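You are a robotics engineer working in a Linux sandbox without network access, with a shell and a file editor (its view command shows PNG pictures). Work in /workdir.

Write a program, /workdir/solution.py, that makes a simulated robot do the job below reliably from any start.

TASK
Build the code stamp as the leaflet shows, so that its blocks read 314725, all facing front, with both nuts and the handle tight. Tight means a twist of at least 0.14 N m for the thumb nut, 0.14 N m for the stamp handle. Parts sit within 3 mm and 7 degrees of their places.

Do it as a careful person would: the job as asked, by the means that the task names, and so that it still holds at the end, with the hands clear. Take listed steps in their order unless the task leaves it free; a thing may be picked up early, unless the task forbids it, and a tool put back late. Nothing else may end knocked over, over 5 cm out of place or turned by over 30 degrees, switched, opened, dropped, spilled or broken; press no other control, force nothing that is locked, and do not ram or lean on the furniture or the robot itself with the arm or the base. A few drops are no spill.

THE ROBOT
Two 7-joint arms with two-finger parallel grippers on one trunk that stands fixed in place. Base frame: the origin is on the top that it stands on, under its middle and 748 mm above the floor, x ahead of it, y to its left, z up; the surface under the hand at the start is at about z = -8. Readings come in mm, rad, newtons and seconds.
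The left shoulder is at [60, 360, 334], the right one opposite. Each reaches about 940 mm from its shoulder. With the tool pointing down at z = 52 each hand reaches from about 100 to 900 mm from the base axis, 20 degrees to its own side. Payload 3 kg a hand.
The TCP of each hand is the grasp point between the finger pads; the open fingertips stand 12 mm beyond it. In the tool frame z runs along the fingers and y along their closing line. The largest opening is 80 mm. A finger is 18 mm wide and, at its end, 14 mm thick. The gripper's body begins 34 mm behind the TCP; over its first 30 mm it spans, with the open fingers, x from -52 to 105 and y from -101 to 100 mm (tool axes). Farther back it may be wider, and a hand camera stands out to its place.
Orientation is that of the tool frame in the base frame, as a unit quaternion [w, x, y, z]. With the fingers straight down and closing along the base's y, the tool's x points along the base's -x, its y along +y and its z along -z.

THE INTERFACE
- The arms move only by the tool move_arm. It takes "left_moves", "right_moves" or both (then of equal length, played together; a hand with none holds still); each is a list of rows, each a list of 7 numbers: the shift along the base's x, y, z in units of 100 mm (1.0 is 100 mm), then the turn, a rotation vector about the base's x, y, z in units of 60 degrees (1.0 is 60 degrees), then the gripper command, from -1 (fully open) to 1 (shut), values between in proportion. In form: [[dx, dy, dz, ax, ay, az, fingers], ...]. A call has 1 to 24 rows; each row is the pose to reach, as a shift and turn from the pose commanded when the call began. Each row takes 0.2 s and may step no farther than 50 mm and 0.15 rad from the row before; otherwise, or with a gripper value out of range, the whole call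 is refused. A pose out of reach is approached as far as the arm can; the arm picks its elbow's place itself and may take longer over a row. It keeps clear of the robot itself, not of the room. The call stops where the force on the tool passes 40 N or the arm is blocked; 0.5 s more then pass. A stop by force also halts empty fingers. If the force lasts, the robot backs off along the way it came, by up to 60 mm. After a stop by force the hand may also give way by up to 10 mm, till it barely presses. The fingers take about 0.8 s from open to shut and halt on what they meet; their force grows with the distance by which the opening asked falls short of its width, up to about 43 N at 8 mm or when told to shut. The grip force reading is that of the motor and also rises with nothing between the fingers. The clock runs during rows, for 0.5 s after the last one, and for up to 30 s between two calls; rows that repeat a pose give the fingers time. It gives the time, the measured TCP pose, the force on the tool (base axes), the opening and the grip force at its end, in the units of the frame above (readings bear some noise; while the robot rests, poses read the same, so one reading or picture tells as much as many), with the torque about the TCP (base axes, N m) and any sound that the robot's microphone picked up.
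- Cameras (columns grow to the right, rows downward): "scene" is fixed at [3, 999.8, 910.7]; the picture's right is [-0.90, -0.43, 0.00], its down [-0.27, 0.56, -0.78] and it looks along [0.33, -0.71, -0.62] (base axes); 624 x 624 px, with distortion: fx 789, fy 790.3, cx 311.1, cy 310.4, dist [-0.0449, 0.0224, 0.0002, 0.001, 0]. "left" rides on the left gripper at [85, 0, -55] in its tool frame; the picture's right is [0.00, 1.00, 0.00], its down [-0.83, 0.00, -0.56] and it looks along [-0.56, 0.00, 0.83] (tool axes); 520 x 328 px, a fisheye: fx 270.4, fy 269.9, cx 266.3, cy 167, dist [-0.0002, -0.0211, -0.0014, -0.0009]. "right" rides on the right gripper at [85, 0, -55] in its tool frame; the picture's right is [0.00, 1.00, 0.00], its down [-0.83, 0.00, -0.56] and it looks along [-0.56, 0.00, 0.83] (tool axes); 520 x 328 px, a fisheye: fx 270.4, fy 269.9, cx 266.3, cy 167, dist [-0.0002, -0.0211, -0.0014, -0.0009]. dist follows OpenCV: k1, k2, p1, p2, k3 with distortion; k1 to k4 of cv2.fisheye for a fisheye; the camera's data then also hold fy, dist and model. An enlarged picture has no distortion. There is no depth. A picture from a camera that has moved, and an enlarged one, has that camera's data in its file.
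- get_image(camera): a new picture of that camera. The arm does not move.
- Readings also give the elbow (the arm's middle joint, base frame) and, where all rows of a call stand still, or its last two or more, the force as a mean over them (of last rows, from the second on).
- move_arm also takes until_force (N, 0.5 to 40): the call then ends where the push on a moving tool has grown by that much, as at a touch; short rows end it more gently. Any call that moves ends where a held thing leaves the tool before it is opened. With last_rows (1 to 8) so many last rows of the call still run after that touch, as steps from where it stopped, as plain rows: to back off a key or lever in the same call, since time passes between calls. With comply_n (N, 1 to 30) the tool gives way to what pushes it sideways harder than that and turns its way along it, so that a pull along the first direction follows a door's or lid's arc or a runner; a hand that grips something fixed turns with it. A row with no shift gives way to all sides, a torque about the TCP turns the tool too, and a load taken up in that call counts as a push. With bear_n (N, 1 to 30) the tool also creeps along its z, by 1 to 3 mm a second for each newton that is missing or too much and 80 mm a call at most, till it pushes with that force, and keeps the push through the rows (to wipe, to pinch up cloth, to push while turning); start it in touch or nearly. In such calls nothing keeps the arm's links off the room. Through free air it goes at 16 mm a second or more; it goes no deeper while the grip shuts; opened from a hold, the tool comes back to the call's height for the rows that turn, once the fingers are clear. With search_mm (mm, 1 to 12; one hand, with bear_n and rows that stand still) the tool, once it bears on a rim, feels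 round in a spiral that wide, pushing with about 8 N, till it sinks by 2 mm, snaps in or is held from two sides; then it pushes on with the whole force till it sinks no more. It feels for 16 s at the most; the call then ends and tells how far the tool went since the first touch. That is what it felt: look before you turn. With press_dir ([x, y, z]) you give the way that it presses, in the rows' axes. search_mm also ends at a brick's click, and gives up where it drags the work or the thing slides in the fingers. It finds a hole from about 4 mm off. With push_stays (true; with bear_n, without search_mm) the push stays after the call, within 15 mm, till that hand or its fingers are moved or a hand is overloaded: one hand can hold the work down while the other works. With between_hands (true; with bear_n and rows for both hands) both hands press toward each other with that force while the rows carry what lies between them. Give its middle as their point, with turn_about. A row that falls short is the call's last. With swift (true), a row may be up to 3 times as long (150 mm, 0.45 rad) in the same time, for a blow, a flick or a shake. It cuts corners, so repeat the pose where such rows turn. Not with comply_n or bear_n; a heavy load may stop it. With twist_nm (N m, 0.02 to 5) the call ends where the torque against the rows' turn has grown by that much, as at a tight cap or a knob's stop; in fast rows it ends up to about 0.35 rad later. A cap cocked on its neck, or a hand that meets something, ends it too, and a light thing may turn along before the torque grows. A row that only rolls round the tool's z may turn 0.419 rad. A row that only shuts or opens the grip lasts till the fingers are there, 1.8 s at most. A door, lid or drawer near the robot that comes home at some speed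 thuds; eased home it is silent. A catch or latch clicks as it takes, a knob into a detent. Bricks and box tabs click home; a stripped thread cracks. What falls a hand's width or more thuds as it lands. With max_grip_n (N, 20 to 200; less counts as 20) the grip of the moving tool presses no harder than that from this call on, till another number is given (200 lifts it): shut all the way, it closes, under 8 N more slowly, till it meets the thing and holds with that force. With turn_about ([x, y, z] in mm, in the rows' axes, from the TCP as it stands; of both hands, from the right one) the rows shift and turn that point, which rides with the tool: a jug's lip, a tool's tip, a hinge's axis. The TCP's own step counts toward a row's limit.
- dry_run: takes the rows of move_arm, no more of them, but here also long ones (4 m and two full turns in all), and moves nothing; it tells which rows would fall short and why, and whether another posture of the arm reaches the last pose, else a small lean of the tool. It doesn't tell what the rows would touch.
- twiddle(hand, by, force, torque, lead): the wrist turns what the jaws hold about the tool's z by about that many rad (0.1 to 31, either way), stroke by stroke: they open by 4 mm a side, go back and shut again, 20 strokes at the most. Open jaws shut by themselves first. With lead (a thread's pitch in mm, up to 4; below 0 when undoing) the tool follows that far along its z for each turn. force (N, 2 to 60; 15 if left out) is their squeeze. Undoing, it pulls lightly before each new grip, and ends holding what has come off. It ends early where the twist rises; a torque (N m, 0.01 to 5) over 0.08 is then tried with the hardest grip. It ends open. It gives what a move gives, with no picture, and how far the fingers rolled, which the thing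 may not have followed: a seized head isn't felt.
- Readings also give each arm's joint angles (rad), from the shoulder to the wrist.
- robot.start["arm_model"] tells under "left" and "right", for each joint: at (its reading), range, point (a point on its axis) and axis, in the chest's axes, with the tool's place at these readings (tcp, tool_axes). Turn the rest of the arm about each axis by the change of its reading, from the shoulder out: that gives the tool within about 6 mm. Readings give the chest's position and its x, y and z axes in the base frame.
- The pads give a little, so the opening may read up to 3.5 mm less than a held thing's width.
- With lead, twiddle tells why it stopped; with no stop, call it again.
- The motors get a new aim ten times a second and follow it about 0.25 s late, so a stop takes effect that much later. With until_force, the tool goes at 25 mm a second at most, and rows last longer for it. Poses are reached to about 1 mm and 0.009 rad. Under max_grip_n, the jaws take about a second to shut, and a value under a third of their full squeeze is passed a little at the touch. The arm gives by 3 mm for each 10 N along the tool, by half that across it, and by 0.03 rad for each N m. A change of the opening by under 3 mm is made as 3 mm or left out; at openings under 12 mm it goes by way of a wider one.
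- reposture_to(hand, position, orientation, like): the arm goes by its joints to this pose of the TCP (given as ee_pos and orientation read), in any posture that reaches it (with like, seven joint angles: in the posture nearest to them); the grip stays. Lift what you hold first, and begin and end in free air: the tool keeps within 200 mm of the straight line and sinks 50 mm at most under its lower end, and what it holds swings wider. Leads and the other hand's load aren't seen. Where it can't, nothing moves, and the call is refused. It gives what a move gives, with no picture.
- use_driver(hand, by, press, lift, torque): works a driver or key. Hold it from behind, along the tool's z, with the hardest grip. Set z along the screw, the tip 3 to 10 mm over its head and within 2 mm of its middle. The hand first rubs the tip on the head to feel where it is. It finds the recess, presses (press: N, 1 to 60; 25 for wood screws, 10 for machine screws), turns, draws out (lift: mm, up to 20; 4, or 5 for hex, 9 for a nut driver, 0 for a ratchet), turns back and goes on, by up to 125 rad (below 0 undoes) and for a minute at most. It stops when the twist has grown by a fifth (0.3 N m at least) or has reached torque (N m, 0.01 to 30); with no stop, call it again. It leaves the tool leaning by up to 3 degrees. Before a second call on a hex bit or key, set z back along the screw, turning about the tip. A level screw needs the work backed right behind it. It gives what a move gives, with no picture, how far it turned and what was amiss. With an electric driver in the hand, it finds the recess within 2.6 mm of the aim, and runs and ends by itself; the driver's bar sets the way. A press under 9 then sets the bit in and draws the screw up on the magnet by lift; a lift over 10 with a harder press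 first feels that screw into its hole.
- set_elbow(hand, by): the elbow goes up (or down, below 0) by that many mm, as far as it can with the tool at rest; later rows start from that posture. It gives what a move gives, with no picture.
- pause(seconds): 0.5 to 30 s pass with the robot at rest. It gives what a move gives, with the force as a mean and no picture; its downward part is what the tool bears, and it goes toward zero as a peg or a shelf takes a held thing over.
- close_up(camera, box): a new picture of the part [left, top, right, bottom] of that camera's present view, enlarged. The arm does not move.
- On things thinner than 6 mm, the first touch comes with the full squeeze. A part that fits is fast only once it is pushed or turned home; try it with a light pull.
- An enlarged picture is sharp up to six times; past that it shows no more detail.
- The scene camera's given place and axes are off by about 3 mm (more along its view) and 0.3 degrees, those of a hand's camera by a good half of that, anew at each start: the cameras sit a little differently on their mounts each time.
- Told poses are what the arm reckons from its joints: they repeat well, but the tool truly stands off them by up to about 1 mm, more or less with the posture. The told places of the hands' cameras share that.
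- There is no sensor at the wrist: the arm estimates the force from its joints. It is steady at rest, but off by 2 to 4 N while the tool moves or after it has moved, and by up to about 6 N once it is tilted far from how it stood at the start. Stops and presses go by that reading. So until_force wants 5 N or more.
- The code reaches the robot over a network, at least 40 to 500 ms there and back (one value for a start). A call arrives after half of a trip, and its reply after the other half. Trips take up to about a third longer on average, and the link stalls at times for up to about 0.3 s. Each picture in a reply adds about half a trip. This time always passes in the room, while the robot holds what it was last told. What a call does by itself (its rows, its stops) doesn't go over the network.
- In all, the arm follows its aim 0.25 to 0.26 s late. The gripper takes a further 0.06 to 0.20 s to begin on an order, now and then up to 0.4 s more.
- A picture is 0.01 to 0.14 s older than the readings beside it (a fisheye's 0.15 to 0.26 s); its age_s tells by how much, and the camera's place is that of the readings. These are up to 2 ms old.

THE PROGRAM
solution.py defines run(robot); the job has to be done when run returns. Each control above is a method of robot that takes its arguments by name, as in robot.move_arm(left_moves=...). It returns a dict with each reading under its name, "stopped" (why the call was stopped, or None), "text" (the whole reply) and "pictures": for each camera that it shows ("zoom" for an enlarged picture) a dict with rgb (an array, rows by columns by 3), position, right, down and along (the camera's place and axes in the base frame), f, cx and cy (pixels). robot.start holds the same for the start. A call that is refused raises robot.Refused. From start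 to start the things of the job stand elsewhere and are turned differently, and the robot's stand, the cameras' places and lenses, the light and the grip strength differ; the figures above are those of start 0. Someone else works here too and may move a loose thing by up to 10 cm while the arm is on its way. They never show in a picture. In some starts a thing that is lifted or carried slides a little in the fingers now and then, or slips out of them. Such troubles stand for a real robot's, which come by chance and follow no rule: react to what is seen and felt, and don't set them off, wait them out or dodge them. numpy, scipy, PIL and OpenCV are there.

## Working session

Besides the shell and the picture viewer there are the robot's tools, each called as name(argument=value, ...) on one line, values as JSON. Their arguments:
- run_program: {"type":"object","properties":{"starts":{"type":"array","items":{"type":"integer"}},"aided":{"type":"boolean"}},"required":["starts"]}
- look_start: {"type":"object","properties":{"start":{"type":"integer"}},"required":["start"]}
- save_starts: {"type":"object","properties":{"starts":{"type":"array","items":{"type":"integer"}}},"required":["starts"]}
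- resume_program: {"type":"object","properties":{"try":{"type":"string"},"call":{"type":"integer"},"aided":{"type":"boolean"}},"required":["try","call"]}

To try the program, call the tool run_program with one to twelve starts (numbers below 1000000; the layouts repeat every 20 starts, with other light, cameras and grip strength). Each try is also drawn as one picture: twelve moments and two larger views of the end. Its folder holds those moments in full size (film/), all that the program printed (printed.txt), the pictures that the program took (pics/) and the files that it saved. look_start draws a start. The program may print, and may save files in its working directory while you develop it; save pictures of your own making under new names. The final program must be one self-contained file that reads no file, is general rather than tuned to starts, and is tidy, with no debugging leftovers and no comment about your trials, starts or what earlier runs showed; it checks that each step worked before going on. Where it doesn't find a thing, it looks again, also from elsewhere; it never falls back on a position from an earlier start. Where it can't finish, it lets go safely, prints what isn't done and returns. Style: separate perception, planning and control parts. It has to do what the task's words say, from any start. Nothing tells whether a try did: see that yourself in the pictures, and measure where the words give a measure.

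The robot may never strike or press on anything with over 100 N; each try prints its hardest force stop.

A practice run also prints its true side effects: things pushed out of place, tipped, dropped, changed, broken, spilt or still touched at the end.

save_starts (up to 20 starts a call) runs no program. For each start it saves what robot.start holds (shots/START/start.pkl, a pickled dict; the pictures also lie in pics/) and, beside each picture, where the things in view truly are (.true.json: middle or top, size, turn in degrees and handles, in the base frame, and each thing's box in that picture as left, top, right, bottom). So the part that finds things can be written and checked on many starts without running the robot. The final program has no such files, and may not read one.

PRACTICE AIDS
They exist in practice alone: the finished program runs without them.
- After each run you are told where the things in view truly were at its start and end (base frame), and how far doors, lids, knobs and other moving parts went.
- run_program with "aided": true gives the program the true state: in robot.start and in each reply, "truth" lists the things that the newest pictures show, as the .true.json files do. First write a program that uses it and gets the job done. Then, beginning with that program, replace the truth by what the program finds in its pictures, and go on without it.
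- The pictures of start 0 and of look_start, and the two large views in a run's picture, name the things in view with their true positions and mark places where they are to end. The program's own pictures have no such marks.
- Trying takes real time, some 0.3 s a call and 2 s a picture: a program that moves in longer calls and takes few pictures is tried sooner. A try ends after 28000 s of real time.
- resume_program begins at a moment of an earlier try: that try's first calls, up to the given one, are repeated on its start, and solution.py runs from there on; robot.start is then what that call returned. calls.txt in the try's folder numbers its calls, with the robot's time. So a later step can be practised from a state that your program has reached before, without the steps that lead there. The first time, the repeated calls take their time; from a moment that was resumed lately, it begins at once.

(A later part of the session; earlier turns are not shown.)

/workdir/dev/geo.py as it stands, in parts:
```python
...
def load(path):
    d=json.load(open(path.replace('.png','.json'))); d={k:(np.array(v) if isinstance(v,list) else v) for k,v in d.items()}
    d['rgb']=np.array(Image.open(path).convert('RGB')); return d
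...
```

```bash
cd /workdir && ls -la . src dev && cat src/00_header.py src/10_geometry.py src/20_models.py
```

```text
.:
total 72
drwxr-xr-x  8 agent agent  4096 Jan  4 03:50 .
drwxr-xr-x 22 root  root   4096 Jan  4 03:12 ..
drwxr-xr-x  2 agent agent  4096 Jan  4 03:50 dev
drwxr-xr-x  2 agent agent  4096 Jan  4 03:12 pics
drwxr-xr-x 12 agent agent  4096 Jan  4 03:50 runs
drwxr-xr-x 22 agent agent  4096 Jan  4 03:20 shots
-rw-r--r--  1 agent agent 33105 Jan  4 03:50 solution.py
drwxr-xr-x  2 agent agent  4096 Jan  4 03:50 src
drwxr-xr-x  3 agent agent  4096 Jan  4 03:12 start0

dev:
total 68
drwxr-xr-x 2 agent agent  4096 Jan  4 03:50 .
drwxr-xr-x 8 agent agent  4096 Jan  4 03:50 ..
-rw-r--r-- 1 agent agent  2242 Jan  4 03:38 base.py
-rw-r--r-- 1 agent agent   288 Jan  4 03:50 build.py
-rw-r--r-- 1 agent agent  2747 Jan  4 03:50 collect.py
-rw-r--r-- 1 agent agent  3562 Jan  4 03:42 dims.py
-rw-r--r-- 1 agent agent  1386 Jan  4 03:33 geo.py
-rw-r--r-- 1 agent agent   194 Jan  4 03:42 hdr.py
-rw-r--r-- 1 agent agent 30356 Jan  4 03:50 lib.py
-rw-r--r-- 1 agent agent   552 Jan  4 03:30 mont.py

src:
total 52
drwxr-xr-x 2 agent agent  4096 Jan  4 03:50 .
drwxr-xr-x 8 agent agent  4096 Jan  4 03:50 ..
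-rw-r--r-- 1 agent agent   593 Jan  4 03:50 00_header.py
-rw-r--r-- 1 agent agent 10255 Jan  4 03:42 10_geometry.py
-rw-r--r-- 1 agent agent  2452 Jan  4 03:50 20_models.py
-rw-r--r-- 1 agent agent 10504 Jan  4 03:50 30_perception.py
-rw-r--r-- 1 agent agent  2406 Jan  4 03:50 40_planning.py
-rw-r--r-- 1 agent agent  4146 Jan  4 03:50 50_control.py
"""Builds the code stamp: six number blocks, the back plate, two thumb nuts and the handle.

The hand cameras are calibrated on the stamp frame. Every part is then found by its colour,
measured by fitting its model to edges, picked, measured again in the fingers, put in place
and checked. A part that has fallen over is stood up first.

Sections: geometry, models, perception, planning, control, the job. Lengths are in mm.
"""

from functools import cached_property
from itertools import product

import cv2
import numpy as np
from scipy.spatial.transform import Rotation

CODE = "314725"


# ----------------------------------------------------------------------------
# Geometry
# ----------------------------------------------------------------------------

UP = np.array([0.0, 0.0, 1.0])


def unit(v):
    v = np.asarray(v, float)
    return v / np.maximum(np.linalg.norm(v, axis=-1, keepdims=True), 1e-12)


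def turn(axis, degrees):
    """Rotation matrix about 'x', 'y' or 'z'."""
    return Rotation.from_euler(axis, degrees, degrees=True).as_matrix()


def from_rotvec(w):
    return Rotation.from_rotvec(w).as_matrix()


def to_rotvec(R):
    return Rotation.from_matrix(R).as_rotvec()


def angle_between(a, b):
    return np.degrees(np.arccos(np.clip(unit(a) @ unit(b), -1, 1)))


def swing(a, b):
    """The smallest rotation that takes direction a to direction b."""
    axis = np.cross(a, b)
    if np.linalg.norm(axis) < 1e-9:
        axis = np.cross(a, [0.3, 0.8, 0.52])
    return from_rotvec(unit(axis) * np.radians(angle_between(a, b)))


def heading(v):
    return np.degrees(np.arctan2(v[1], v[0]))


def wrap(degrees):
    return (degrees + 180.0) % 360.0 - 180.0


class Pose:
    """A rigid transform: rotation R and position p (mm)."""

    def __init__(self, R=None, p=(0, 0, 0)):
        self.R = np.eye(3) if R is None else np.array(R, float)
        self.p = np.array(p, float)

    def __matmul__(self, other):
        return Pose(self.R @ other.R, self.R @ other.p + self.p)

    def __call__(self, points):
        return np.asarray(points, float) @ self.R.T + self.p

    def inverse(self):
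        return Pose(self.R.T, -self.R.T @ self.p)

    def local(self, points):
        return (np.asarray(points, float) - self.p) @ self.R

    def shifted(self, by):
        return Pose(self.R, self.p + by)

    def raised(self, height):
        return self.shifted(UP * height)

    def at_height(self, z):
        return Pose(self.R, [self.p[0], self.p[1], z])

    def nudged(self, step):
        """Shifted by step[:3] and turned about its own origin by step[3:]."""
        return Pose(from_rotvec(step[3:]) @ self.R, self.p + step[:3])

    def step_to(self, other):
        return np.r_[other.p - self.p, to_rotvec(other.R @ self.R.T)]

    def gap_to(self, other):
        """Distance (mm) and angle (degrees) to another pose."""
        step = self.step_to(other)
        return np.linalg.norm(step[:3]), np.degrees(np.linalg.norm(step[3:]))

    @property
    def yaw(self):
        return heading(self.R[:, 0])

    @property
    def tilt(self):
        return angle_between(self.R[:, 2], UP)


# Kinds of edges: against the background, within the part, and round a hole.
OUTLINE, CREASE, HOLE = 0, 1, 2


class Box:
    """A box with rounded edges, given by two opposite corners."""

    def __init__(self, low, high, bevel=0.0, spacing=1.5, counts=None):
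        self.low, self.high, self.bevel = np.array(low, float), np.array(high, float), bevel
        self.spacing, self.counts = spacing, counts

    @cached_property
    def ridges(self):
        """Points on the edges of the unrounded core, with their faces' normals."""
        middle, half = (self.low + self.high) / 2, (self.high - self.low) / 2
        rows = []
        for k, s, t in product(range(3), (-1, 1), (-1, 1)):
            along, first, second = np.eye(3)[k], s * np.eye(3)[k - 1], t * np.eye(3)[k - 2]
            count = self.counts[k] if self.counts else max(2, int(2 * half[k] / self.spacing))
            for x in np.linspace(-1, 1, count) * (half[k] - min(1.5, half[k] / 2)):
                point = middle + (half - self.bevel) * (first + second) + x * along
                rows.append([point, along, first, second])
        return np.array(rows).transpose(1, 0, 2)

    def edges(self, eye):
        points, along, first, second = self.ridges
        sight = eye - points
        faces = ((sight * first).sum(1) > self.bevel) * 1 + ((sight * second).sum(1) > self.bevel)
        normals = unit(np.cross(along, sight))
        normals *= np.sign((normals * (first + second)).sum(1) + 1e-9)[:, None]
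        outward = np.where((faces == 1)[:, None], normals, unit(first + second))
        kinds = np.where(faces == 1, OUTLINE, CREASE)
        return points + self.bevel * outward, normals, kinds, faces > 0

    def distance(self, points):
        middle, half = (self.low + self.high) / 2, (self.high - self.low) / 2
        beyond = np.abs(points - middle) - half + self.bevel
        return (np.linalg.norm(np.maximum(beyond, 0), axis=-1)
                + np.minimum(beyond.max(-1), 0) - self.bevel)

    @cached_property
    def hulls(self):
        return [np.array(list(product(*zip(self.low, self.high))))]


class Lathe:
    """A turned solid about a line parallel to z; profile rows are (radius, z), rising."""

    def __init__(self, profile, centre=(0, 0), spacing=1.5):
        self.profile = np.array(profile, float)
        self.centre = np.array([*centre, 0.0])
        self.spacing = spacing

    @cached_property
    def skin(self):
        """Points along the closed profile, and outward normals there."""
        line = np.vstack([[0, self.profile[0, 1]], self.profile, [0, self.profile[-1, 1]]])
        points, normals = [], []
        for a, b in zip(line[:-1], line[1:]):
            length = np.linalg.norm(b - a)
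            if length > 1e-6:
                for t in np.linspace(0, 1, max(2, int(length / self.spacing) + 1)):
                    points.append(a + t * (b - a))
                    normals.append([(b - a)[1] / length, (a - b)[0] / length])
        return np.array(points), np.array(normals)

    def edges(self, eye):
        points, normals = self.skin
        count = max(16, int(2 * np.pi * points[:, 0].max() / self.spacing))
        around = np.linspace(0, 2 * np.pi, count + 1)
        radial = np.stack([np.cos(around), np.sin(around), 0 * around], -1)[:, None]
        grid = self.centre + radial * points[:, :1] + UP * points[:, 1:]
        facing = radial * normals[:, :1] + UP * normals[:, 1:]
        seen = ((eye - grid) * facing).sum(-1)
        found, outward = [], []
        for a, b in ((np.s_[:-1], np.s_[1:]), (np.s_[:-1, :-1], np.s_[:-1, 1:])):
            flips = seen[a] * seen[b] < 0
            t = (seen[a][flips] / (seen[a][flips] - seen[b][flips]))[:, None]
            found.append(grid[a][flips] * (1 - t) + grid[b][flips] * t)
            outward.append(unit(facing[a][flips] * (1 - t) + facing[b][flips] * t))
        found, outward = np.vstack(found), np.vstack(outward)
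        return found, outward, np.full(len(found), OUTLINE), np.ones(len(found), bool)

    def distance(self, points):
        """Distance to the surface, near enough for hiding and clearance tests."""
        radii, heights = self.profile.T
        z = points[..., 2]
        radius = np.linalg.norm((points - self.centre)[..., :2], axis=-1)
        side = radius - np.interp(z, heights, radii)
        ends = np.maximum(heights[0] - z, z - heights[-1])
        return (np.hypot(np.maximum(side, 0), np.maximum(ends, 0))
                + np.minimum(np.maximum(side, ends), 0))

    @cached_property
    def hulls(self):
        around = np.linspace(0, 2 * np.pi, 20, endpoint=False)
        ring = np.stack([np.cos(around), np.sin(around), 0 * around], -1)
        rings = [self.centre + ring * r + UP * z for r, z in self.profile]
        return [np.vstack(pair) for pair in zip(rings[:-1], rings[1:])]


class Rim:
    """A line drawn on a face that looks along +z (or -z), such as the lip of a hole."""

    def __init__(self, points, tangents, centre, kind, facing=1):
        self.points, self.tangents = np.array(points, float), np.array(tangents, float)
        self.centre, self.kind, self.facing = np.array(centre, float), kind, facing

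    @classmethod
    def circle(cls, centre, radius, count, kind=HOLE, facing=1):
        around = np.linspace(0, 2 * np.pi, count, endpoint=False)
        radial = np.stack([np.cos(around), np.sin(around), 0 * around], -1)
        return cls(centre + radius * radial, np.cross(UP, radial), centre, kind, facing)

    @classmethod
    def rectangle(cls, centre, width, depth, count=6):
        points, tangents = [], []
        half = np.array([width, depth, 0]) / 2
        for k, side, t in product((0, 1), (-1, 1), np.linspace(-0.75, 0.75, count)):
            points.append(centre + half * (side * np.eye(3)[k] + t * np.eye(3)[1 - k]))
            tangents.append(np.eye(3)[1 - k])
        return cls(points, tangents, centre, HOLE)

    def edges(self, eye):
        sight = unit(eye - self.points)
        normals = unit(np.cross(self.tangents, sight))
        normals *= np.sign((normals * (self.points - self.centre)).sum(1))[:, None]
        return self.points, normals, np.full(len(sight), self.kind), sight[:, 2] * self.facing > 0.2


class Shape:
    """The solids of a part and the rims on them, in the part's own frame."""

    MARCH = np.r_[1.0:10:1.0, 10:40:2.0, 40:100:4.0]

    def __init__(self, solids, rims=(), unseen=()):
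        self.drawn = list(solids) + list(rims)
        self.solids = list(solids) + list(unseen)
        self.hulls = [hull for solid in self.solids for hull in solid.hulls]
        self.corners = np.vstack(self.hulls)
        self.middle = (self.corners.min(0) + self.corners.max(0)) / 2
        self.radius = np.linalg.norm(self.corners - self.middle, axis=1).max()

    def distance(self, points):
        return np.min([solid.distance(points) for solid in self.solids], axis=0)

    def blocks(self, points, directions):
        """Whether rays from the points run into the shape."""
        steps = points[:, None] + directions[:, None] * self.MARCH[:, None]
        return self.distance(steps).min(1) < -0.15

    def edges(self, eye):
        """Edge points seen from the eye, their outward normals across the sight, and kinds."""
        points, normals, kinds, shown = map(np.concatenate, zip(*(d.edges(eye) for d in self.drawn)))
        points, normals, kinds = points[shown], normals[shown], kinds[shown]
        sight = unit(eye - points)
        backed = (kinds == OUTLINE) & self.blocks(points + 0.4 * normals, -sight)
        kinds = np.where(backed, CREASE, kinds)
        shown = ~self.blocks(points, sight)
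        return points[shown], normals[shown], kinds[shown]


# ----------------------------------------------------------------------------
# Models of the kit and of the gripper
# ----------------------------------------------------------------------------

# The frame's origin is the middle of its top face: x runs along the row, -y is the front.
BOARD_Z, TABLE_Z = -19.0, -31.0
POCKETS_X = (np.arange(6) - 2.5) * 20.0
POSTS_X = (-74.0, 74.0)
POST_TOP, PLATE_TOP, STUD_HEIGHT = 33.0, 23.0, 10.0

FRAME = Shape(
    [Box([-86, -18, -14], [86, 18, 0], 0.3, counts=(44, 10, 3))]
    + [Lathe([(2.8, 0), (2.8, 21), (3, 21.2), (3, 32.2), (2.2, POST_TOP)], (x, 0), 2.5) for x in POSTS_X],
    [Rim.rectangle(np.array([x, 0, 0]), 15.0, 18.9) for x in POCKETS_X],
    unseen=[Box([min(68 * s, 95 * s), -27, BOARD_Z], [max(68 * s, 95 * s), 27, -4]) for s in (-1, 1)])

BLOCK = Shape(
    [Box([-8.5, -12, 1], [8.5, 12, 16], 0.8), Box([-7.1, -9.1, -13], [7.1, 9.1, 3], 0.6)],
    unseen=[Box([-5.5, -7.5, -16], [5.5, 7.5, -13])])

PLATE = Shape(
    [Box([-86, -14, -8], [86, 14, 0], 0.4, counts=(44, 10, 3)),
     Lathe([(4, 0), (4, STUD_HEIGHT - 0.8), (3.2, STUD_HEIGHT)], spacing=2.0)],
    [Rim.circle(np.array([x, 0, 0]), 3.9, 14, CREASE) for x in POSTS_X])

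NUT = Shape(
    [Lathe([(12.8, -7.5), (12.8, 7.5)], spacing=1.0)],
    [Rim.circle(np.array([0, 0, 7.5 * s]), 3.3, 20, HOLE, s) for s in (-1, 1)])

HANDLE = Shape([Lathe([(11.5, 0), (11.5, 9), (12, 9.1), (11.8, 12), (9, 24), (9.5, 32), (15, 42),
                       (17.5, 48), (18, 52), (18, 58), (16.5, 64), (13, 68.5), (6, 71)])])

# The tool frame with the fingers straight down and the camera towards the robot.
DOWN = np.diag([-1.0, 1.0, -1.0])
FINGER_TIP = 12.0


def mirrored(low, high):
    """The box between two corners and its mirror image in y."""
    return [Box(low, high), Box([low[0], -high[1], low[2]], [high[0], -low[1], high[2]])]


def pads(gap):
    return mirrored([-9, gap / 2, -6], [9, gap / 2 + 9.5, FINGER_TIP])


def fingers(gap):
    return (mirrored([-9, gap / 2, -6], [9, gap / 2 + 14, FINGER_TIP])
            + mirrored([-10, gap / 2 + 6, -16], [10, gap / 2 + 20, -6])
            + mirrored([-11, gap / 2 + 10, -34], [11, gap / 2 + 26, -16]))


HAND_BODY = [Box([-20, -102, -60], [20, 102, -34]), Box([-29, -102, -103], [29, 102, -60]),
             Box([-52, -22, -85], [-28, 22, -42]), Box([72, -15, -78], [107, 15, -40]),
             Box([-46, -92, -150], [46, 92, -103]), Box([-60, -60, -260], [60, 60, -150])]
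```

```bash
cd /workdir && cat src/30_perception.py src/40_planning.py src/50_control.py
```

```text
# ----------------------------------------------------------------------------
# Perception
# ----------------------------------------------------------------------------

def camera_pose(data):
    u, _, v = np.linalg.svd(np.stack([data["right"], data["down"], data["along"]], 1))
    return Pose(u @ v, data["position"])


def sample(image, pixels):
    """Bilinear samples of an image at an array of (column, row) places."""
    grid = pixels.reshape(len(pixels), -1, 2).astype(np.float32)
    values = cv2.remap(image, grid, None, cv2.INTER_LINEAR, borderMode=cv2.BORDER_REPLICATE)
    return values.reshape(pixels.shape[:-1] + image.shape[2:])


class Picture:
    """An enlarged picture (a plain pinhole view) with the poses of its camera and hand."""

    def __init__(self, data, camera, tool, gap, white):
        self.rgb, self.f, self.centre = data["rgb"], data["f"], np.array([data["cx"], data["cy"]])
        self.camera, self.tool, self.gap, self.white = camera, tool, gap, white
        self.size = np.array(self.rgb.shape[1::-1])

    def project(self, points):
        local = self.camera.local(points)
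        return self.f * local[..., :2] / np.maximum(local[..., 2:], 1.0) + self.centre

    def rays(self, pixels):
        flat = (np.asarray(pixels, float) - self.centre) / self.f
        return unit(np.concatenate([flat, np.ones_like(flat[..., :1])], -1) @ self.camera.R.T)

    def on_level(self, pixels, z):
        rays = self.rays(pixels)
        return self.camera.p + rays * ((z - self.camera.p[2]) / rays[..., 2:])

    def scale_at(self, point):
        """Pixels per mm near a point."""
        return self.f / max(self.camera.local(point)[2], 1.0)

    def contains(self, pixels, margin=0):
        return np.all((pixels >= margin) & (pixels <= self.size - 1 - margin), axis=-1)

    @cached_property
    def colour(self):
        """The smoothed picture with the camera's colour cast taken out."""
        return cv2.GaussianBlur(self.rgb.astype(np.float32) / np.float32(self.white), (0, 0), 0.9)

    @cached_property
    def grey(self):
        return self.colour.mean(-1)

    @cached_property
    def hsv(self):
        return cv2.cvtColor(cv2.GaussianBlur(self.colour, (0, 0), 0.8), cv2.COLOR_RGB2HSV)

    @cached_property
    def gripper(self):
        return self.tool, Shape(fingers(self.gap - 1.0))

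    def flatten(self, image, plane, half_width, half_depth, scale):
        """The image as it lies on the plane z = 0 of a pose, with +y up; and where it is seen."""
        x = (np.arange(round(2 * half_width * scale)) + 0.5) / scale - half_width
        y = half_depth - (np.arange(round(2 * half_depth * scale)) + 0.5) / scale
        pixels = self.project(plane(np.stack([*np.meshgrid(x, y), np.zeros((len(y), len(x)))], -1)))
        blur = 0.4 * self.scale_at(plane.p) / scale
        if blur > 0.7:
            image = cv2.GaussianBlur(image, (0, 0), blur)
        return sample(image, pixels), self.contains(pixels)

    def silhouette(self, hulls, pose, shrink=1):
        mask = np.zeros(self.size[::-1] // shrink, np.uint8)
        for hull in hulls:
            pixels = np.clip((self.project(pose(hull)) + 0.5) / shrink - 0.5, -4000, 4000)
            cv2.fillConvexPoly(mask, cv2.convexHull(np.int32(pixels * 16)), 1, shift=4)
        return mask


def find_edges(picture, shape, pose, paint, reach, hiders):
    """Searches across each edge of the model; gives the model's points, the directions of
    search, the pixels found, and how clear each find is (0 to 1)."""
    points, normals, kinds = shape.edges(pose.local(picture.camera.p))
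    world = pose(points)
    pixels = picture.project(world)
    keep = picture.contains(pixels, 4)
    for place, hider in [picture.gripper, *hiders]:
        local = place.local(world + 0.8 * normals @ pose.R.T)
        sight = unit(place.local(picture.camera.p) - local)
        keep &= ~hider.blocks(local - sight, sight)
    points, normals, kinds, world, pixels = (a[keep] for a in (points, normals, kinds, world, pixels))
    if not len(points):
        return points, pixels, pixels, np.zeros(0)

    across = unit(picture.project(world + 0.1 * normals @ pose.R.T) - pixels)
    along = across[:, ::-1] * [1, -1]
    radius = max(2.0, reach * picture.scale_at(pose.p))
    offsets = np.arange(-np.ceil(radius) - 3, np.ceil(radius) + 3.1, 0.5)
    grid = (pixels[:, None, None] + across[:, None, None] * offsets[:, None, None]
            + along[:, None, None] * np.arange(-2, 3)[:, None])
    colours = sample(picture.colour, grid).mean(2)
    change = (colours[:, 8:-4] - colours[:, 4:-8]) / np.sqrt(colours[:, 6:-6].mean(-1, keepdims=True).mean(1, keepdims=True) + 10)
    score = np.linalg.norm(change, axis=-1)
    score[kinds == HOLE] *= change[kinds == HOLE].mean(-1) > 0
    if paint is not None:
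        painted = sample(paint(picture), grid).mean(2)
        leaves = np.clip(2 * (painted[:, :-12] - painted[:, 12:]), 0, 1)
        score[kinds == OUTLINE] *= leaves[kinds == OUTLINE]
    offsets = offsets[6:-6]
    best = np.clip((score * np.exp(-0.5 * (offsets / radius) ** 2)).argmax(1), 1, len(offsets) - 2)
    before, peak, after = (score[np.arange(len(best)), best + k] for k in (-1, 0, 1))
    shift = 0.25 * (before - after) / np.minimum(before - 2 * peak + after, -1e-6)
    found = pixels + across * (offsets[best] + np.clip(shift, -0.5, 0.5))[:, None]
    clear = np.clip((peak - 0.25) / 0.75, 0, 1) * (peak >= np.maximum(before, after))
    return points, across, found, clear * np.where(kinds == CREASE, 0.5, 1.0)


def stiffness(shift, degrees, axes=np.eye(3)):
    """How firmly a pose is known, from its likely shifts and turns about the given axes."""
    spread = np.r_[np.broadcast_to(shift, 3), np.radians(np.broadcast_to(degrees, 3))]
    both = np.kron(np.eye(2), axes)
    return both @ np.diag(spread ** -2.0) @ both.T


def fit(shape, guess, pictures, prior, reach, paint=None, hiders=(), calibrate=False):
    """Fits a model to the edges in pictures, starting within `reach` mm of the truth.

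    Gives the pose, the share of the model's edges that were found, and the correction to
    the camera's mount (none unless calibrate is set).
    """
    pose, mount = guess, Pose()
    cameras = [picture.camera for picture in pictures]
    priors = np.zeros((12, 12))
    priors[:6, :6] = prior
    priors[6:, 6:] = stiffness(2.0, 0.25) if calibrate else stiffness(1e-3, 1e-4)
    support = 0.0
    for span in [*np.geomspace(reach, 0.5, 7), 0.5]:
        slopes, misses, weights, tolerances = [], [], [], []
        for picture in pictures:
            points, across, found, clear = find_edges(picture, shape, pose, paint, span, hiders)
            world = pose(points)
            local = picture.camera.local(world)
            scale = picture.scale_at(pose.p)
            pull = np.c_[across, -(across * local[:, :2]).sum(1) / local[:, 2]] * picture.f / local[:, 2:]
            pull_world = pull @ picture.camera.R.T
            slopes.append(np.c_[pull_world, np.cross(world - pose.p, pull_world), -pull, -np.cross(local, pull)])
            misses.append(((picture.project(world) - found) * across).sum(1))
            weights.append(clear * 0.25 / (0.3 + 0.06 * scale) ** 2)
            tolerances.append(np.full(len(points), max(0.5 * span * scale, 1.0)))
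        slopes, misses, weights, tolerances = map(np.concatenate, (slopes, misses, weights, tolerances))
        if len(misses) < 12:
            return guess, 0.0, Pose()
        offset = np.r_[guess.step_to(pose), Pose().step_to(mount)]
        step = np.zeros(12)
        for _ in range(6):
            trust = weights / (1 + ((misses + slopes @ step) / tolerances) ** 2) ** 2
            step = -np.linalg.solve(slopes.T @ (slopes * trust[:, None]) + priors,
                                    slopes.T @ (trust * misses) + priors @ offset)
        pose = pose.nudged(step[:6])
        support = np.mean((weights > 0) & (np.abs(misses + slopes @ step) < 1.3 * tolerances))
        if calibrate:
            mount = mount @ Pose().nudged(step[6:])
            for picture, camera in zip(pictures, cameras):
                picture.camera = camera @ mount
    return pose, support, mount


def best_match(image, template, angles):
    """The best place (row, column) and angle of a turned template in an image, and its score."""
    side = int(np.hypot(*template.shape)) | 1
    best = (-1.0, None, None)
    for angle in angles:
        warp = cv2.getRotationMatrix2D((np.array(template.shape[::-1]) - 1) / 2, angle, 1)
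        warp[:, 2] += (side - np.array(template.shape[::-1])) / 2
        turned = cv2.warpAffine(template, warp, (side, side), borderMode=cv2.BORDER_REPLICATE)
        mask = cv2.warpAffine(np.ones_like(template), warp, (side, side))
        padded = cv2.copyMakeBorder(image, *[side // 2] * 4, cv2.BORDER_REFLECT)
        scores = cv2.matchTemplate(padded, turned, cv2.TM_CCOEFF_NORMED, mask=np.float32(mask > 0.9))
        scores[~(np.abs(scores) <= 1)] = 0
        place = np.unravel_index(scores.argmax(), scores.shape)
        best = max(best, (scores[place], place, angle), key=lambda match: match[0])
    return best


def find_frame(picture, centre):
    """Looks for the row of six dark pockets round a place; gives the frame's pose or None."""
    half = 260
    image, seen = picture.flatten(np.log(picture.grey + 5), Pose(p=centre), half, half, 0.5)
    image[~seen] = np.median(image)
    image += np.random.default_rng(0).normal(0, 0.02, image.shape).astype(np.float32)
    template = np.ones((32, 150), np.float32)
    for x in POCKETS_X:
        template[7:25, int(68 + x):int(82 + x)] = 0
    template = cv2.resize(template, None, fx=0.5, fy=0.5, interpolation=cv2.INTER_AREA)
    score, (row, column), yaw = best_match(image, template, range(-180, 0, 3))
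    if score < 0.45:
        return None
    middle = picture.project(centre + [2 * column + 1 - half, half - 2 * row - 1, 0])
    fits = [fit(FRAME, Pose(turn("z", yaw), picture.on_level(middle, centre[2] + dz)), [picture],
                stiffness(10, (0.3, 0.3, 3)), 4.0) for dz in (-12, 0, 12)]
    pose, support, _ = max(fits, key=lambda result: result[1])
    return pose if support > 0.5 else None


def board_white(picture, frame):
    """The colour cast of a picture, from the bare grey board behind the frame."""
    patch, seen = picture.flatten(picture.rgb, frame @ Pose(p=[0, 60, BOARD_Z]), 90, 50, 0.5)
    colour = np.median(patch[seen], axis=0)
    return colour / colour.mean()


# ----------------------------------------------------------------------------
# Planning
# ----------------------------------------------------------------------------

def tool_axes(yaw, lean=0.0):
    """Fingers down, camera looking along `yaw`; a positive lean lifts the camera's side."""
    return turn("z", yaw) @ turn("y", lean) @ DOWN


def split_axes(R):
    """A tool orientation as its yaw and its lean (a rotation vector in the yawed axes)."""
    lean = swing(-UP, R[:, 2]) if R[2, 2] > -1 + 1e-10 else np.eye(3)
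    yawed = lean.T @ R @ DOWN
    return heading(yawed[:, 0]), yawed.T @ to_rotvec(lean)


def wrist_turn(arm, pose):
    """How far (degrees) a pose puts the last joint from the middle of its range."""
    azimuth = heading(pose([0, 0, -207]) - arm.shoulder)
    return wrap(split_axes(pose.R)[0] - azimuth + (45 if arm.side == "left" else -45))


def sweep(arm, start, end):
    """Waypoints from one pose to another: round the shoulder, and within the wrist's range."""
    ends = []
    for pose in (start, end):
        reach = pose.p - arm.shoulder
        yaw, lean = split_axes(pose.R)
        easy = heading(pose([0, 0, -207]) - arm.shoulder) + (-45 if arm.side == "left" else 45)
        ends.append([np.hypot(*reach[:2]), heading(reach), pose.p[2], easy + wrap(yaw - easy), *lean])
    ends = np.array(ends)
    count = 1 + int(max(start.gap_to(end)[0] / 70, start.gap_to(end)[1] / 30, np.ptp(ends[:, 3]) / 30))
    waypoints = []
    for radius, azimuth, z, yaw, *lean in np.linspace(*ends, count + 1)[1:]:
        place = arm.shoulder + turn("z", azimuth) @ [radius, 0, 0]
        waypoints.append(Pose(turn("z", yaw) @ from_rotvec(lean) @ DOWN, [place[0], place[1], z]))
    return waypoints


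def paced(waypoints, step):
    """Rows along the waypoints, at most `step` mm apart, that start and end gently."""
    moves = [a.step_to(b) for a, b in zip(waypoints[:-1], waypoints[1:])]
    lengths = [max(np.linalg.norm(m[:3]) / step, np.linalg.norm(m[3:]) / 0.135, 1e-6) for m in moves]
    marks = np.r_[0, np.cumsum(lengths)]
    speeds = np.r_[0.3, 0.7, np.ones(max(0, int(np.ceil(marks[-1] - 2)))), 0.7, 0.3]
    rows = []
    for done in np.cumsum(speeds) / speeds.sum() * marks[-1]:
        k = min(np.searchsorted(marks, done, "right") - 1, len(moves) - 1)
        rows.append(waypoints[k].nudged(moves[k] * (done - marks[k]) / lengths[k]))
    return rows


# ----------------------------------------------------------------------------
# Control
# ----------------------------------------------------------------------------

class Setback(Exception):
    """A step didn't work out; it may be tried again."""


class Link:
    """The robot and its newest readings."""

    def __init__(self, robot):
        self.robot, self.reading = robot, robot.start

    def call(self, control, **arguments):
        try:
            reply = getattr(self.robot, control)(**arguments)
        except self.robot.Refused as refusal:
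            raise Setback(f"{control} was refused: {refusal}") from refusal
        if "left_ee_pos" in reply:
            self.reading = reply
        return reply


class Arm:
    """One arm with its gripper and camera. Keeps track of the pose last commanded."""

    def __init__(self, link, side):
        self.link, self.side = link, side
        start = link.robot.start
        self.shoulder = np.array(start["chest position"]) + start["arm_model"][side]["point"][0]
        self.lens = start["pictures"][side]
        self.mount = self.pose.inverse() @ camera_pose(self.lens)
        self.correction, self.white = Pose(), np.ones(3)
        self.aim, self.aim_checks = self.pose, 3
        self.opening = 80.0

    def read(self, name):
        return np.array(self.link.reading[f"{self.side}_{name}"], float)

    @property
    def pose(self):
        w, x, y, z = self.read("orientation")
        return Pose(Rotation.from_quat([x, y, z, w]).as_matrix(), self.read("ee_pos"))

    @property
    def gap(self):
        return float(self.read("finger_gap"))

    @property
    def force(self):
        return self.read("ft_force")

    def rows(self, poses):
        steps = [self.aim.step_to(pose) / np.repeat([100, np.pi / 3], 3) for pose in poses]
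        return {f"{self.side}_moves": [[*map(float, step), 1 - self.opening / 40] for step in steps]}

    def lose_aim(self):
        self.aim, self.aim_checks = self.pose, 0

    def follow(self, poses, **options):
        """Goes through the poses, one row each; gives the reason for a stop, or None."""
        for first in range(0, len(poses), 20):
            batch = poses[first:first + 20]
            stopped = self.link.call("move_arm", **self.rows(batch), **options)["stopped"]
            distance, angle = batch[-1].gap_to(self.pose)
            if stopped or "bear_n" in options or distance > 8 or angle > 3:
                self.lose_aim()
                return stopped or (None if "bear_n" in options else "fell short")
            self.aim = batch[-1]
            if not options:
                self.aim_checks += 1
                self.aim = self.aim.nudged(self.aim.step_to(self.pose) / min(self.aim_checks, 6))
        return None

    def move(self, *waypoints, step=40.0):
        """Moves through free air."""
        stopped = self.follow(paced([self.aim, *waypoints], step))
        if stopped:
            raise Setback(f"the {self.side} arm was stopped: {stopped}")

    def reaches(self, waypoints):
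        reply = self.link.call("dry_run", **self.rows(waypoints))
        return "fall short" not in reply["text"]

    def set_opening(self, opening):
        self.opening = float(np.clip(opening, 0, 80))
        self.link.call("move_arm", **self.rows([self.aim]))

    def look(self, points):
        """An enlarged picture of the given points, taken at rest."""
        self.link.call("pause", seconds=0.5)
        local = (self.pose @ self.mount).local(points)
        radial = np.linalg.norm(local[:, :2], axis=1, keepdims=True)
        pixels = self.lens["f"] * np.arctan2(radial, local[:, 2:]) * local[:, :2] / np.maximum(radial, 1e-6)
        pixels += [self.lens["cx"], self.lens["cy"]]
        size = np.array(self.lens["rgb"].shape[1::-1])
        low = np.clip(pixels.min(0), 0, size - 80)
        high = np.clip(pixels.max(0), low + 30, size)
        data = self.link.call("close_up", camera=self.side, box=[*map(int, low), *map(int, high)])
        data = data["pictures"]["zoom"]
        return Picture(data, camera_pose(data) @ self.correction, self.pose, self.gap, self.white)
```

```bash
cd /workdir && cat dev/build.py dev/collect.py dev/mont.py dev/base.py; cat shots/0/*.true.json | head -150; ls shots/0 shots/0/pics; ls runs
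```

```text
import glob,sys
s=''.join(open(f).read() for f in sorted(glob.glob('/workdir/src/*.py')))
open('/workdir/dev/lib.py','w').write(s)
for f in sys.argv[1:]: s+='\n\n'+open(f).read()
open('/workdir/solution.py','w').write(s)
compile(s,'solution.py','exec')
print(len(s.splitlines()),'lines')
import pickle,time
def run(robot):
    link=Link(robot); L,R=Arm(link,'left'),Arm(link,'right'); log=[]; truth={}
    def keep(p,tag,arm):
        for t in link.reading.get('truth',[]): truth[(t['name'],tuple(t['centre']))]=t
        log.append(dict(tag=tag,side=arm.side,rgb=p.rgb,f=p.f,c=p.centre,cam=(p.camera.R,p.camera.p),tool=(p.tool.R,p.tool.p),gap=p.gap,white=p.white)); return p
    def go(a,T):
        z=max(a.aim.p[2],T.p[2]); a.move(a.aim.at_height(z),*sweep(a,a.aim.at_height(z),T.at_height(z)),T)
    def park(a): go(a,Pose(tool_axes(0),[380,600 if a is L else -600,380]))
    park(L)
    R.move(R.aim.at_height(380)); go(R,Pose(tool_axes(0),[250,0,300]))
    c=np.array([300,0,25.]); p=keep(R.look(c+np.array([[-130,-230,0],[-130,230,0],[160,0,0]])),'over',R)
    t=time.time(); F=find_frame(p,c); print('frame',F.p.round(1),round(F.yaw,2),time.time()-t)
    for a,sg in ((R,1),(L,-1)):
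        pics=[]
        for psi in (0,60,120,180):
            go(a,Pose(tool_axes(F.yaw+90+sg*psi),F([0,0,85])))
            pics.append(keep(a.look(np.vstack([F(FRAME.corners),a.pose([[0,55,-12],[0,-55,-12]])])),'cal',a))
        for q in pics:
            P,s,_=fit(FRAME,F,[q],stiffness(3,.3),5); print('  single',P.p.round(2),round(P.yaw,2),round(s,2))
        F,s,m=fit(FRAME,F,pics,stiffness(3,(.3,.3,1)),5,calibrate=True)
        a.correction=m; a.white=board_white(pics[0],F)
        print(a.side,F.p.round(2),Rotation.from_matrix(F.R).as_euler('xyz',degrees=True).round(2),round(s,2),'mount',(a.mount.R@m.p).round(2),np.degrees(a.mount.R@to_rotvec(m.R)).round(2),a.white.round(3))
        for q in pics:
            P,s,_=fit(FRAME,F,[q],stiffness(3,.3),2); print('  after',(P.p-F.p).round(2),round(P.yaw-F.yaw,2),round(s,2))
        for u in (0,-230*sg):
            go(a,Pose(tool_axes(F.yaw+90),F([u,-55,215])))
            keep(a.look(F([[u+x,y,BOARD_Z] for x in (-150,150) for y in (-120,180)])),'survey',a)
        link.call('get_image',camera=a.side); keep(p,'dummy',a); log.pop()
        for (name,_),t in list(truth.items()):
            if ('block' in name and sg==1 and name.split()[1] not in('zero','six')) or (sg==-1 and name in('thumb nut','back plate','stamp handle')):
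                C=np.array(t['centre']); rad=np.linalg.norm(t['size'])/2+8
                for psi in (90,40):
                    T=Pose(tool_axes(F.yaw+90+sg*psi),C+[0,0,75]); T=T.shifted(T.R[:,0]*15)
                    if not a.reaches([*sweep(a,a.aim,T.at_height(a.aim.p[2])),T]): print('no reach',name,psi); continue
                    go(a,T); keep(a.look(C+rad*0.6*np.array(list(product((-1,1),repeat=3)))),(name,t),a)
        a.move(a.aim.at_height(300)); park(a)
    pickle.dump((log,list(truth.values()),(F.R,F.p)),open('log.pkl','wb'))
import sys
from PIL import Image
def mont(fs,out,cols=3,size=None):
    ims=[Image.open(f).convert('RGB') if isinstance(f,str) else Image.fromarray(f) for f in fs]
    if size: ims=[i.resize((size,int(i.height*size/i.width))) for i in ims]
    w=max(i.width for i in ims);h=max(i.height for i in ims)
    cols=min(cols,len(ims))
    im=Image.new('RGB',(w*cols,h*((len(ims)+cols-1)//cols)))
    for k,i in enumerate(ims): im.paste(i,(w*(k%cols),h*(k//cols)))
    im.save(out)
if __name__=='__main__':
    mont(sys.argv[3:],sys.argv[1],int(sys.argv[2]))
import numpy as np, time, pickle
from scipy.spatial.transform import Rotation as Rot
R0=np.diag([-1.,1,-1])
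def Rz(a): return Rot.from_euler('z',a,degrees=True).as_matrix()
def Ry(a): return Rot.from_euler('y',a,degrees=True).as_matrix()
def Rx(a): return Rot.from_euler('x',a,degrees=True).as_matrix()
def q2R(q): return Rot.from_quat([q[1],q[2],q[3],q[0]]).as_matrix()
class B:
    def __init__(s,robot):
        s.robot=robot; s.r=robot.start; s.g={'left':-1,'right':-1}; s.log=[]
    def pose(s,h): return np.array(s.r[h+'_ee_pos']), q2R(s.r[h+'_orientation'])
    def go(s,h,p,R,g=None,step=40,**kw):
        if g is not None: s.g[h]=g
        while True:
            p0,Ra=s.pose(h)
            d=np.array(p)-p0; w=Rot.from_matrix(R@Ra.T).as_rotvec()
            n=int(max(np.ceil(np.linalg.norm(d)/step),np.ceil(np.linalg.norm(w)/0.14),1))
            m=min(n,24)
            rows=[list(d*(i+1)/n/100)+list(w*(i+1)/n/(np.pi/3))+[s.g[h]] for i in range(m)]
            t=time.time()
            s.r=s.robot.move_arm(**{h+'_moves':[[float(x) for x in r] for r in rows]},**kw)
            if s.r['stopped'] or np.linalg.norm(s.pose(h)[0]-p)>3 and m==n: print('go',h,np.round(p,1),'->',s.r[h+'_ee_pos'],s.r['stopped'],s.r[h+'_joint angles'])
            if m==n or s.r['stopped']: return s.r
    def shot(s,h,box=None,tag=''):
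        r=s.robot.close_up(camera=h,box=box) if box else s.robot.get_image(camera=h)
        pic=r['pictures']['zoom' if box else h]
        s.log.append(dict(pic=pic,hand=h,tag=tag,pose=s.pose(h) if h!='scene' else None,box=box))
        return pic
    def save(s): pickle.dump(s.log,open('log.pkl','wb'))
CAMP=np.array([85.,0,-55]); CAMR=np.array([[0,1,0],[-0.8267,0,-0.5627],[-0.5627,0,0.8267]]).T
def boxfor(b,h,P,rad):
    p,R=b.pose(h); c=(np.array(P)-(p+R@CAMP))@(R@CAMR); d=np.linalg.norm(c)
    r=np.hypot(c[0],c[1]); t=np.arctan2(r,c[2]); u=266+270*t*c[0]/r; v=167+270*t*c[1]/r
    k=max(270*np.arctan(rad/d),40)
    return [int(max(u-k,0)),int(max(v-k,0)),int(min(u+k,520)),int(min(v+k,328))]
def view(b,h,P,psi,height,rad,tag,back=0,tilt=0):
    R=Rz(psi)@Ry(-tilt)@R0
    p=np.array(P)+R@np.array([back,0,-height])
    b.go(h,p,R); b.r=b.robot.pause(seconds=0.5)
    b.shot(h,boxfor(b,h,P,rad),tag)
shots/0:
pics
start.pkl

shots/0/pics:
000_left.json
000_left.png
000_left.true.json
000_right.json
000_right.png
000_right.true.json
000_scene.json
000_scene.png
000_scene.true.json
002_start4
003_start4
004_start4
005_start10
006_start10
007_start8
008_start8
009_start1
009_start2
009_start5cat: 'shots/0/*.true.json': No such file or directory
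```

```bash
cd /workdir && cat shots/1/pics/000_scene.true.json | python3 -c "
import json,sys
for t in json.load(sys.stdin): print(t)
" | cut -c1-330; cat runs/009_start5/printed.txt | head -40; ls runs/009_start5; nproc; free -g
```

```text
time_s
things
frame [331.5   8.7  29.8] -79.15 1.2689757347106934
  single [330.76   9.84  30.42] -79.18 0.77
  single [330.47  11.04  30.54] -79.23 0.76
  single [329.66  11.36  30.77] -79.19 0.79
  single [328.86  11.12  30.5 ] -79.04 0.69
right [329.72  10.47  30.35] [-3.000e-02 -3.000e-02 -7.924e+01] 0.72 mount [ 0.35 -0.09 -0.21] [-0.28  0.2   0.  ] [0.939 1.053 1.008]
  after [ 0.07 -0.14  0.02] 0.0 0.75
  after [-0.09 -0.02  0.1 ] 0.0 0.74
  after [ 0.02 -0.13  0.29] 0.03 0.77
  after [ 0.03  0.21 -0.05] 0.15 0.71
no reach number two block 40
  single [328.79   7.49  33.56] -79.19 0.77
  single [327.93  10.78  33.79] -79.26 0.77
  single [329.96  12.94  33.28] -79.18 0.73
  single [333.17  12.25  33.58] -79.09 0.74
left [330.99   9.91  32.9 ] [ 1.000e-01 -1.000e-02 -7.922e+01] 0.74 mount [-2.58  1.13  0.7 ] [-0.29 -0.01 -0.02] [0.928 1.046 1.026]
  after [ 0.02 -0.11 -0.05] 0.02 0.77
  after [0.04 0.11 0.2 ] -0.03 0.78
  after [-0.13 -0.03 -0.29] 0.04 0.74
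  after [-0.01  0.    0.02] 0.08 0.71
calls.txt
film
film.png
log.pkl
pics
printed.txt
solution.py
2
               total        used        free      shared  buff/cache   available
Mem:               3           0           3           0           0           3
Swap:              0           0           0
```

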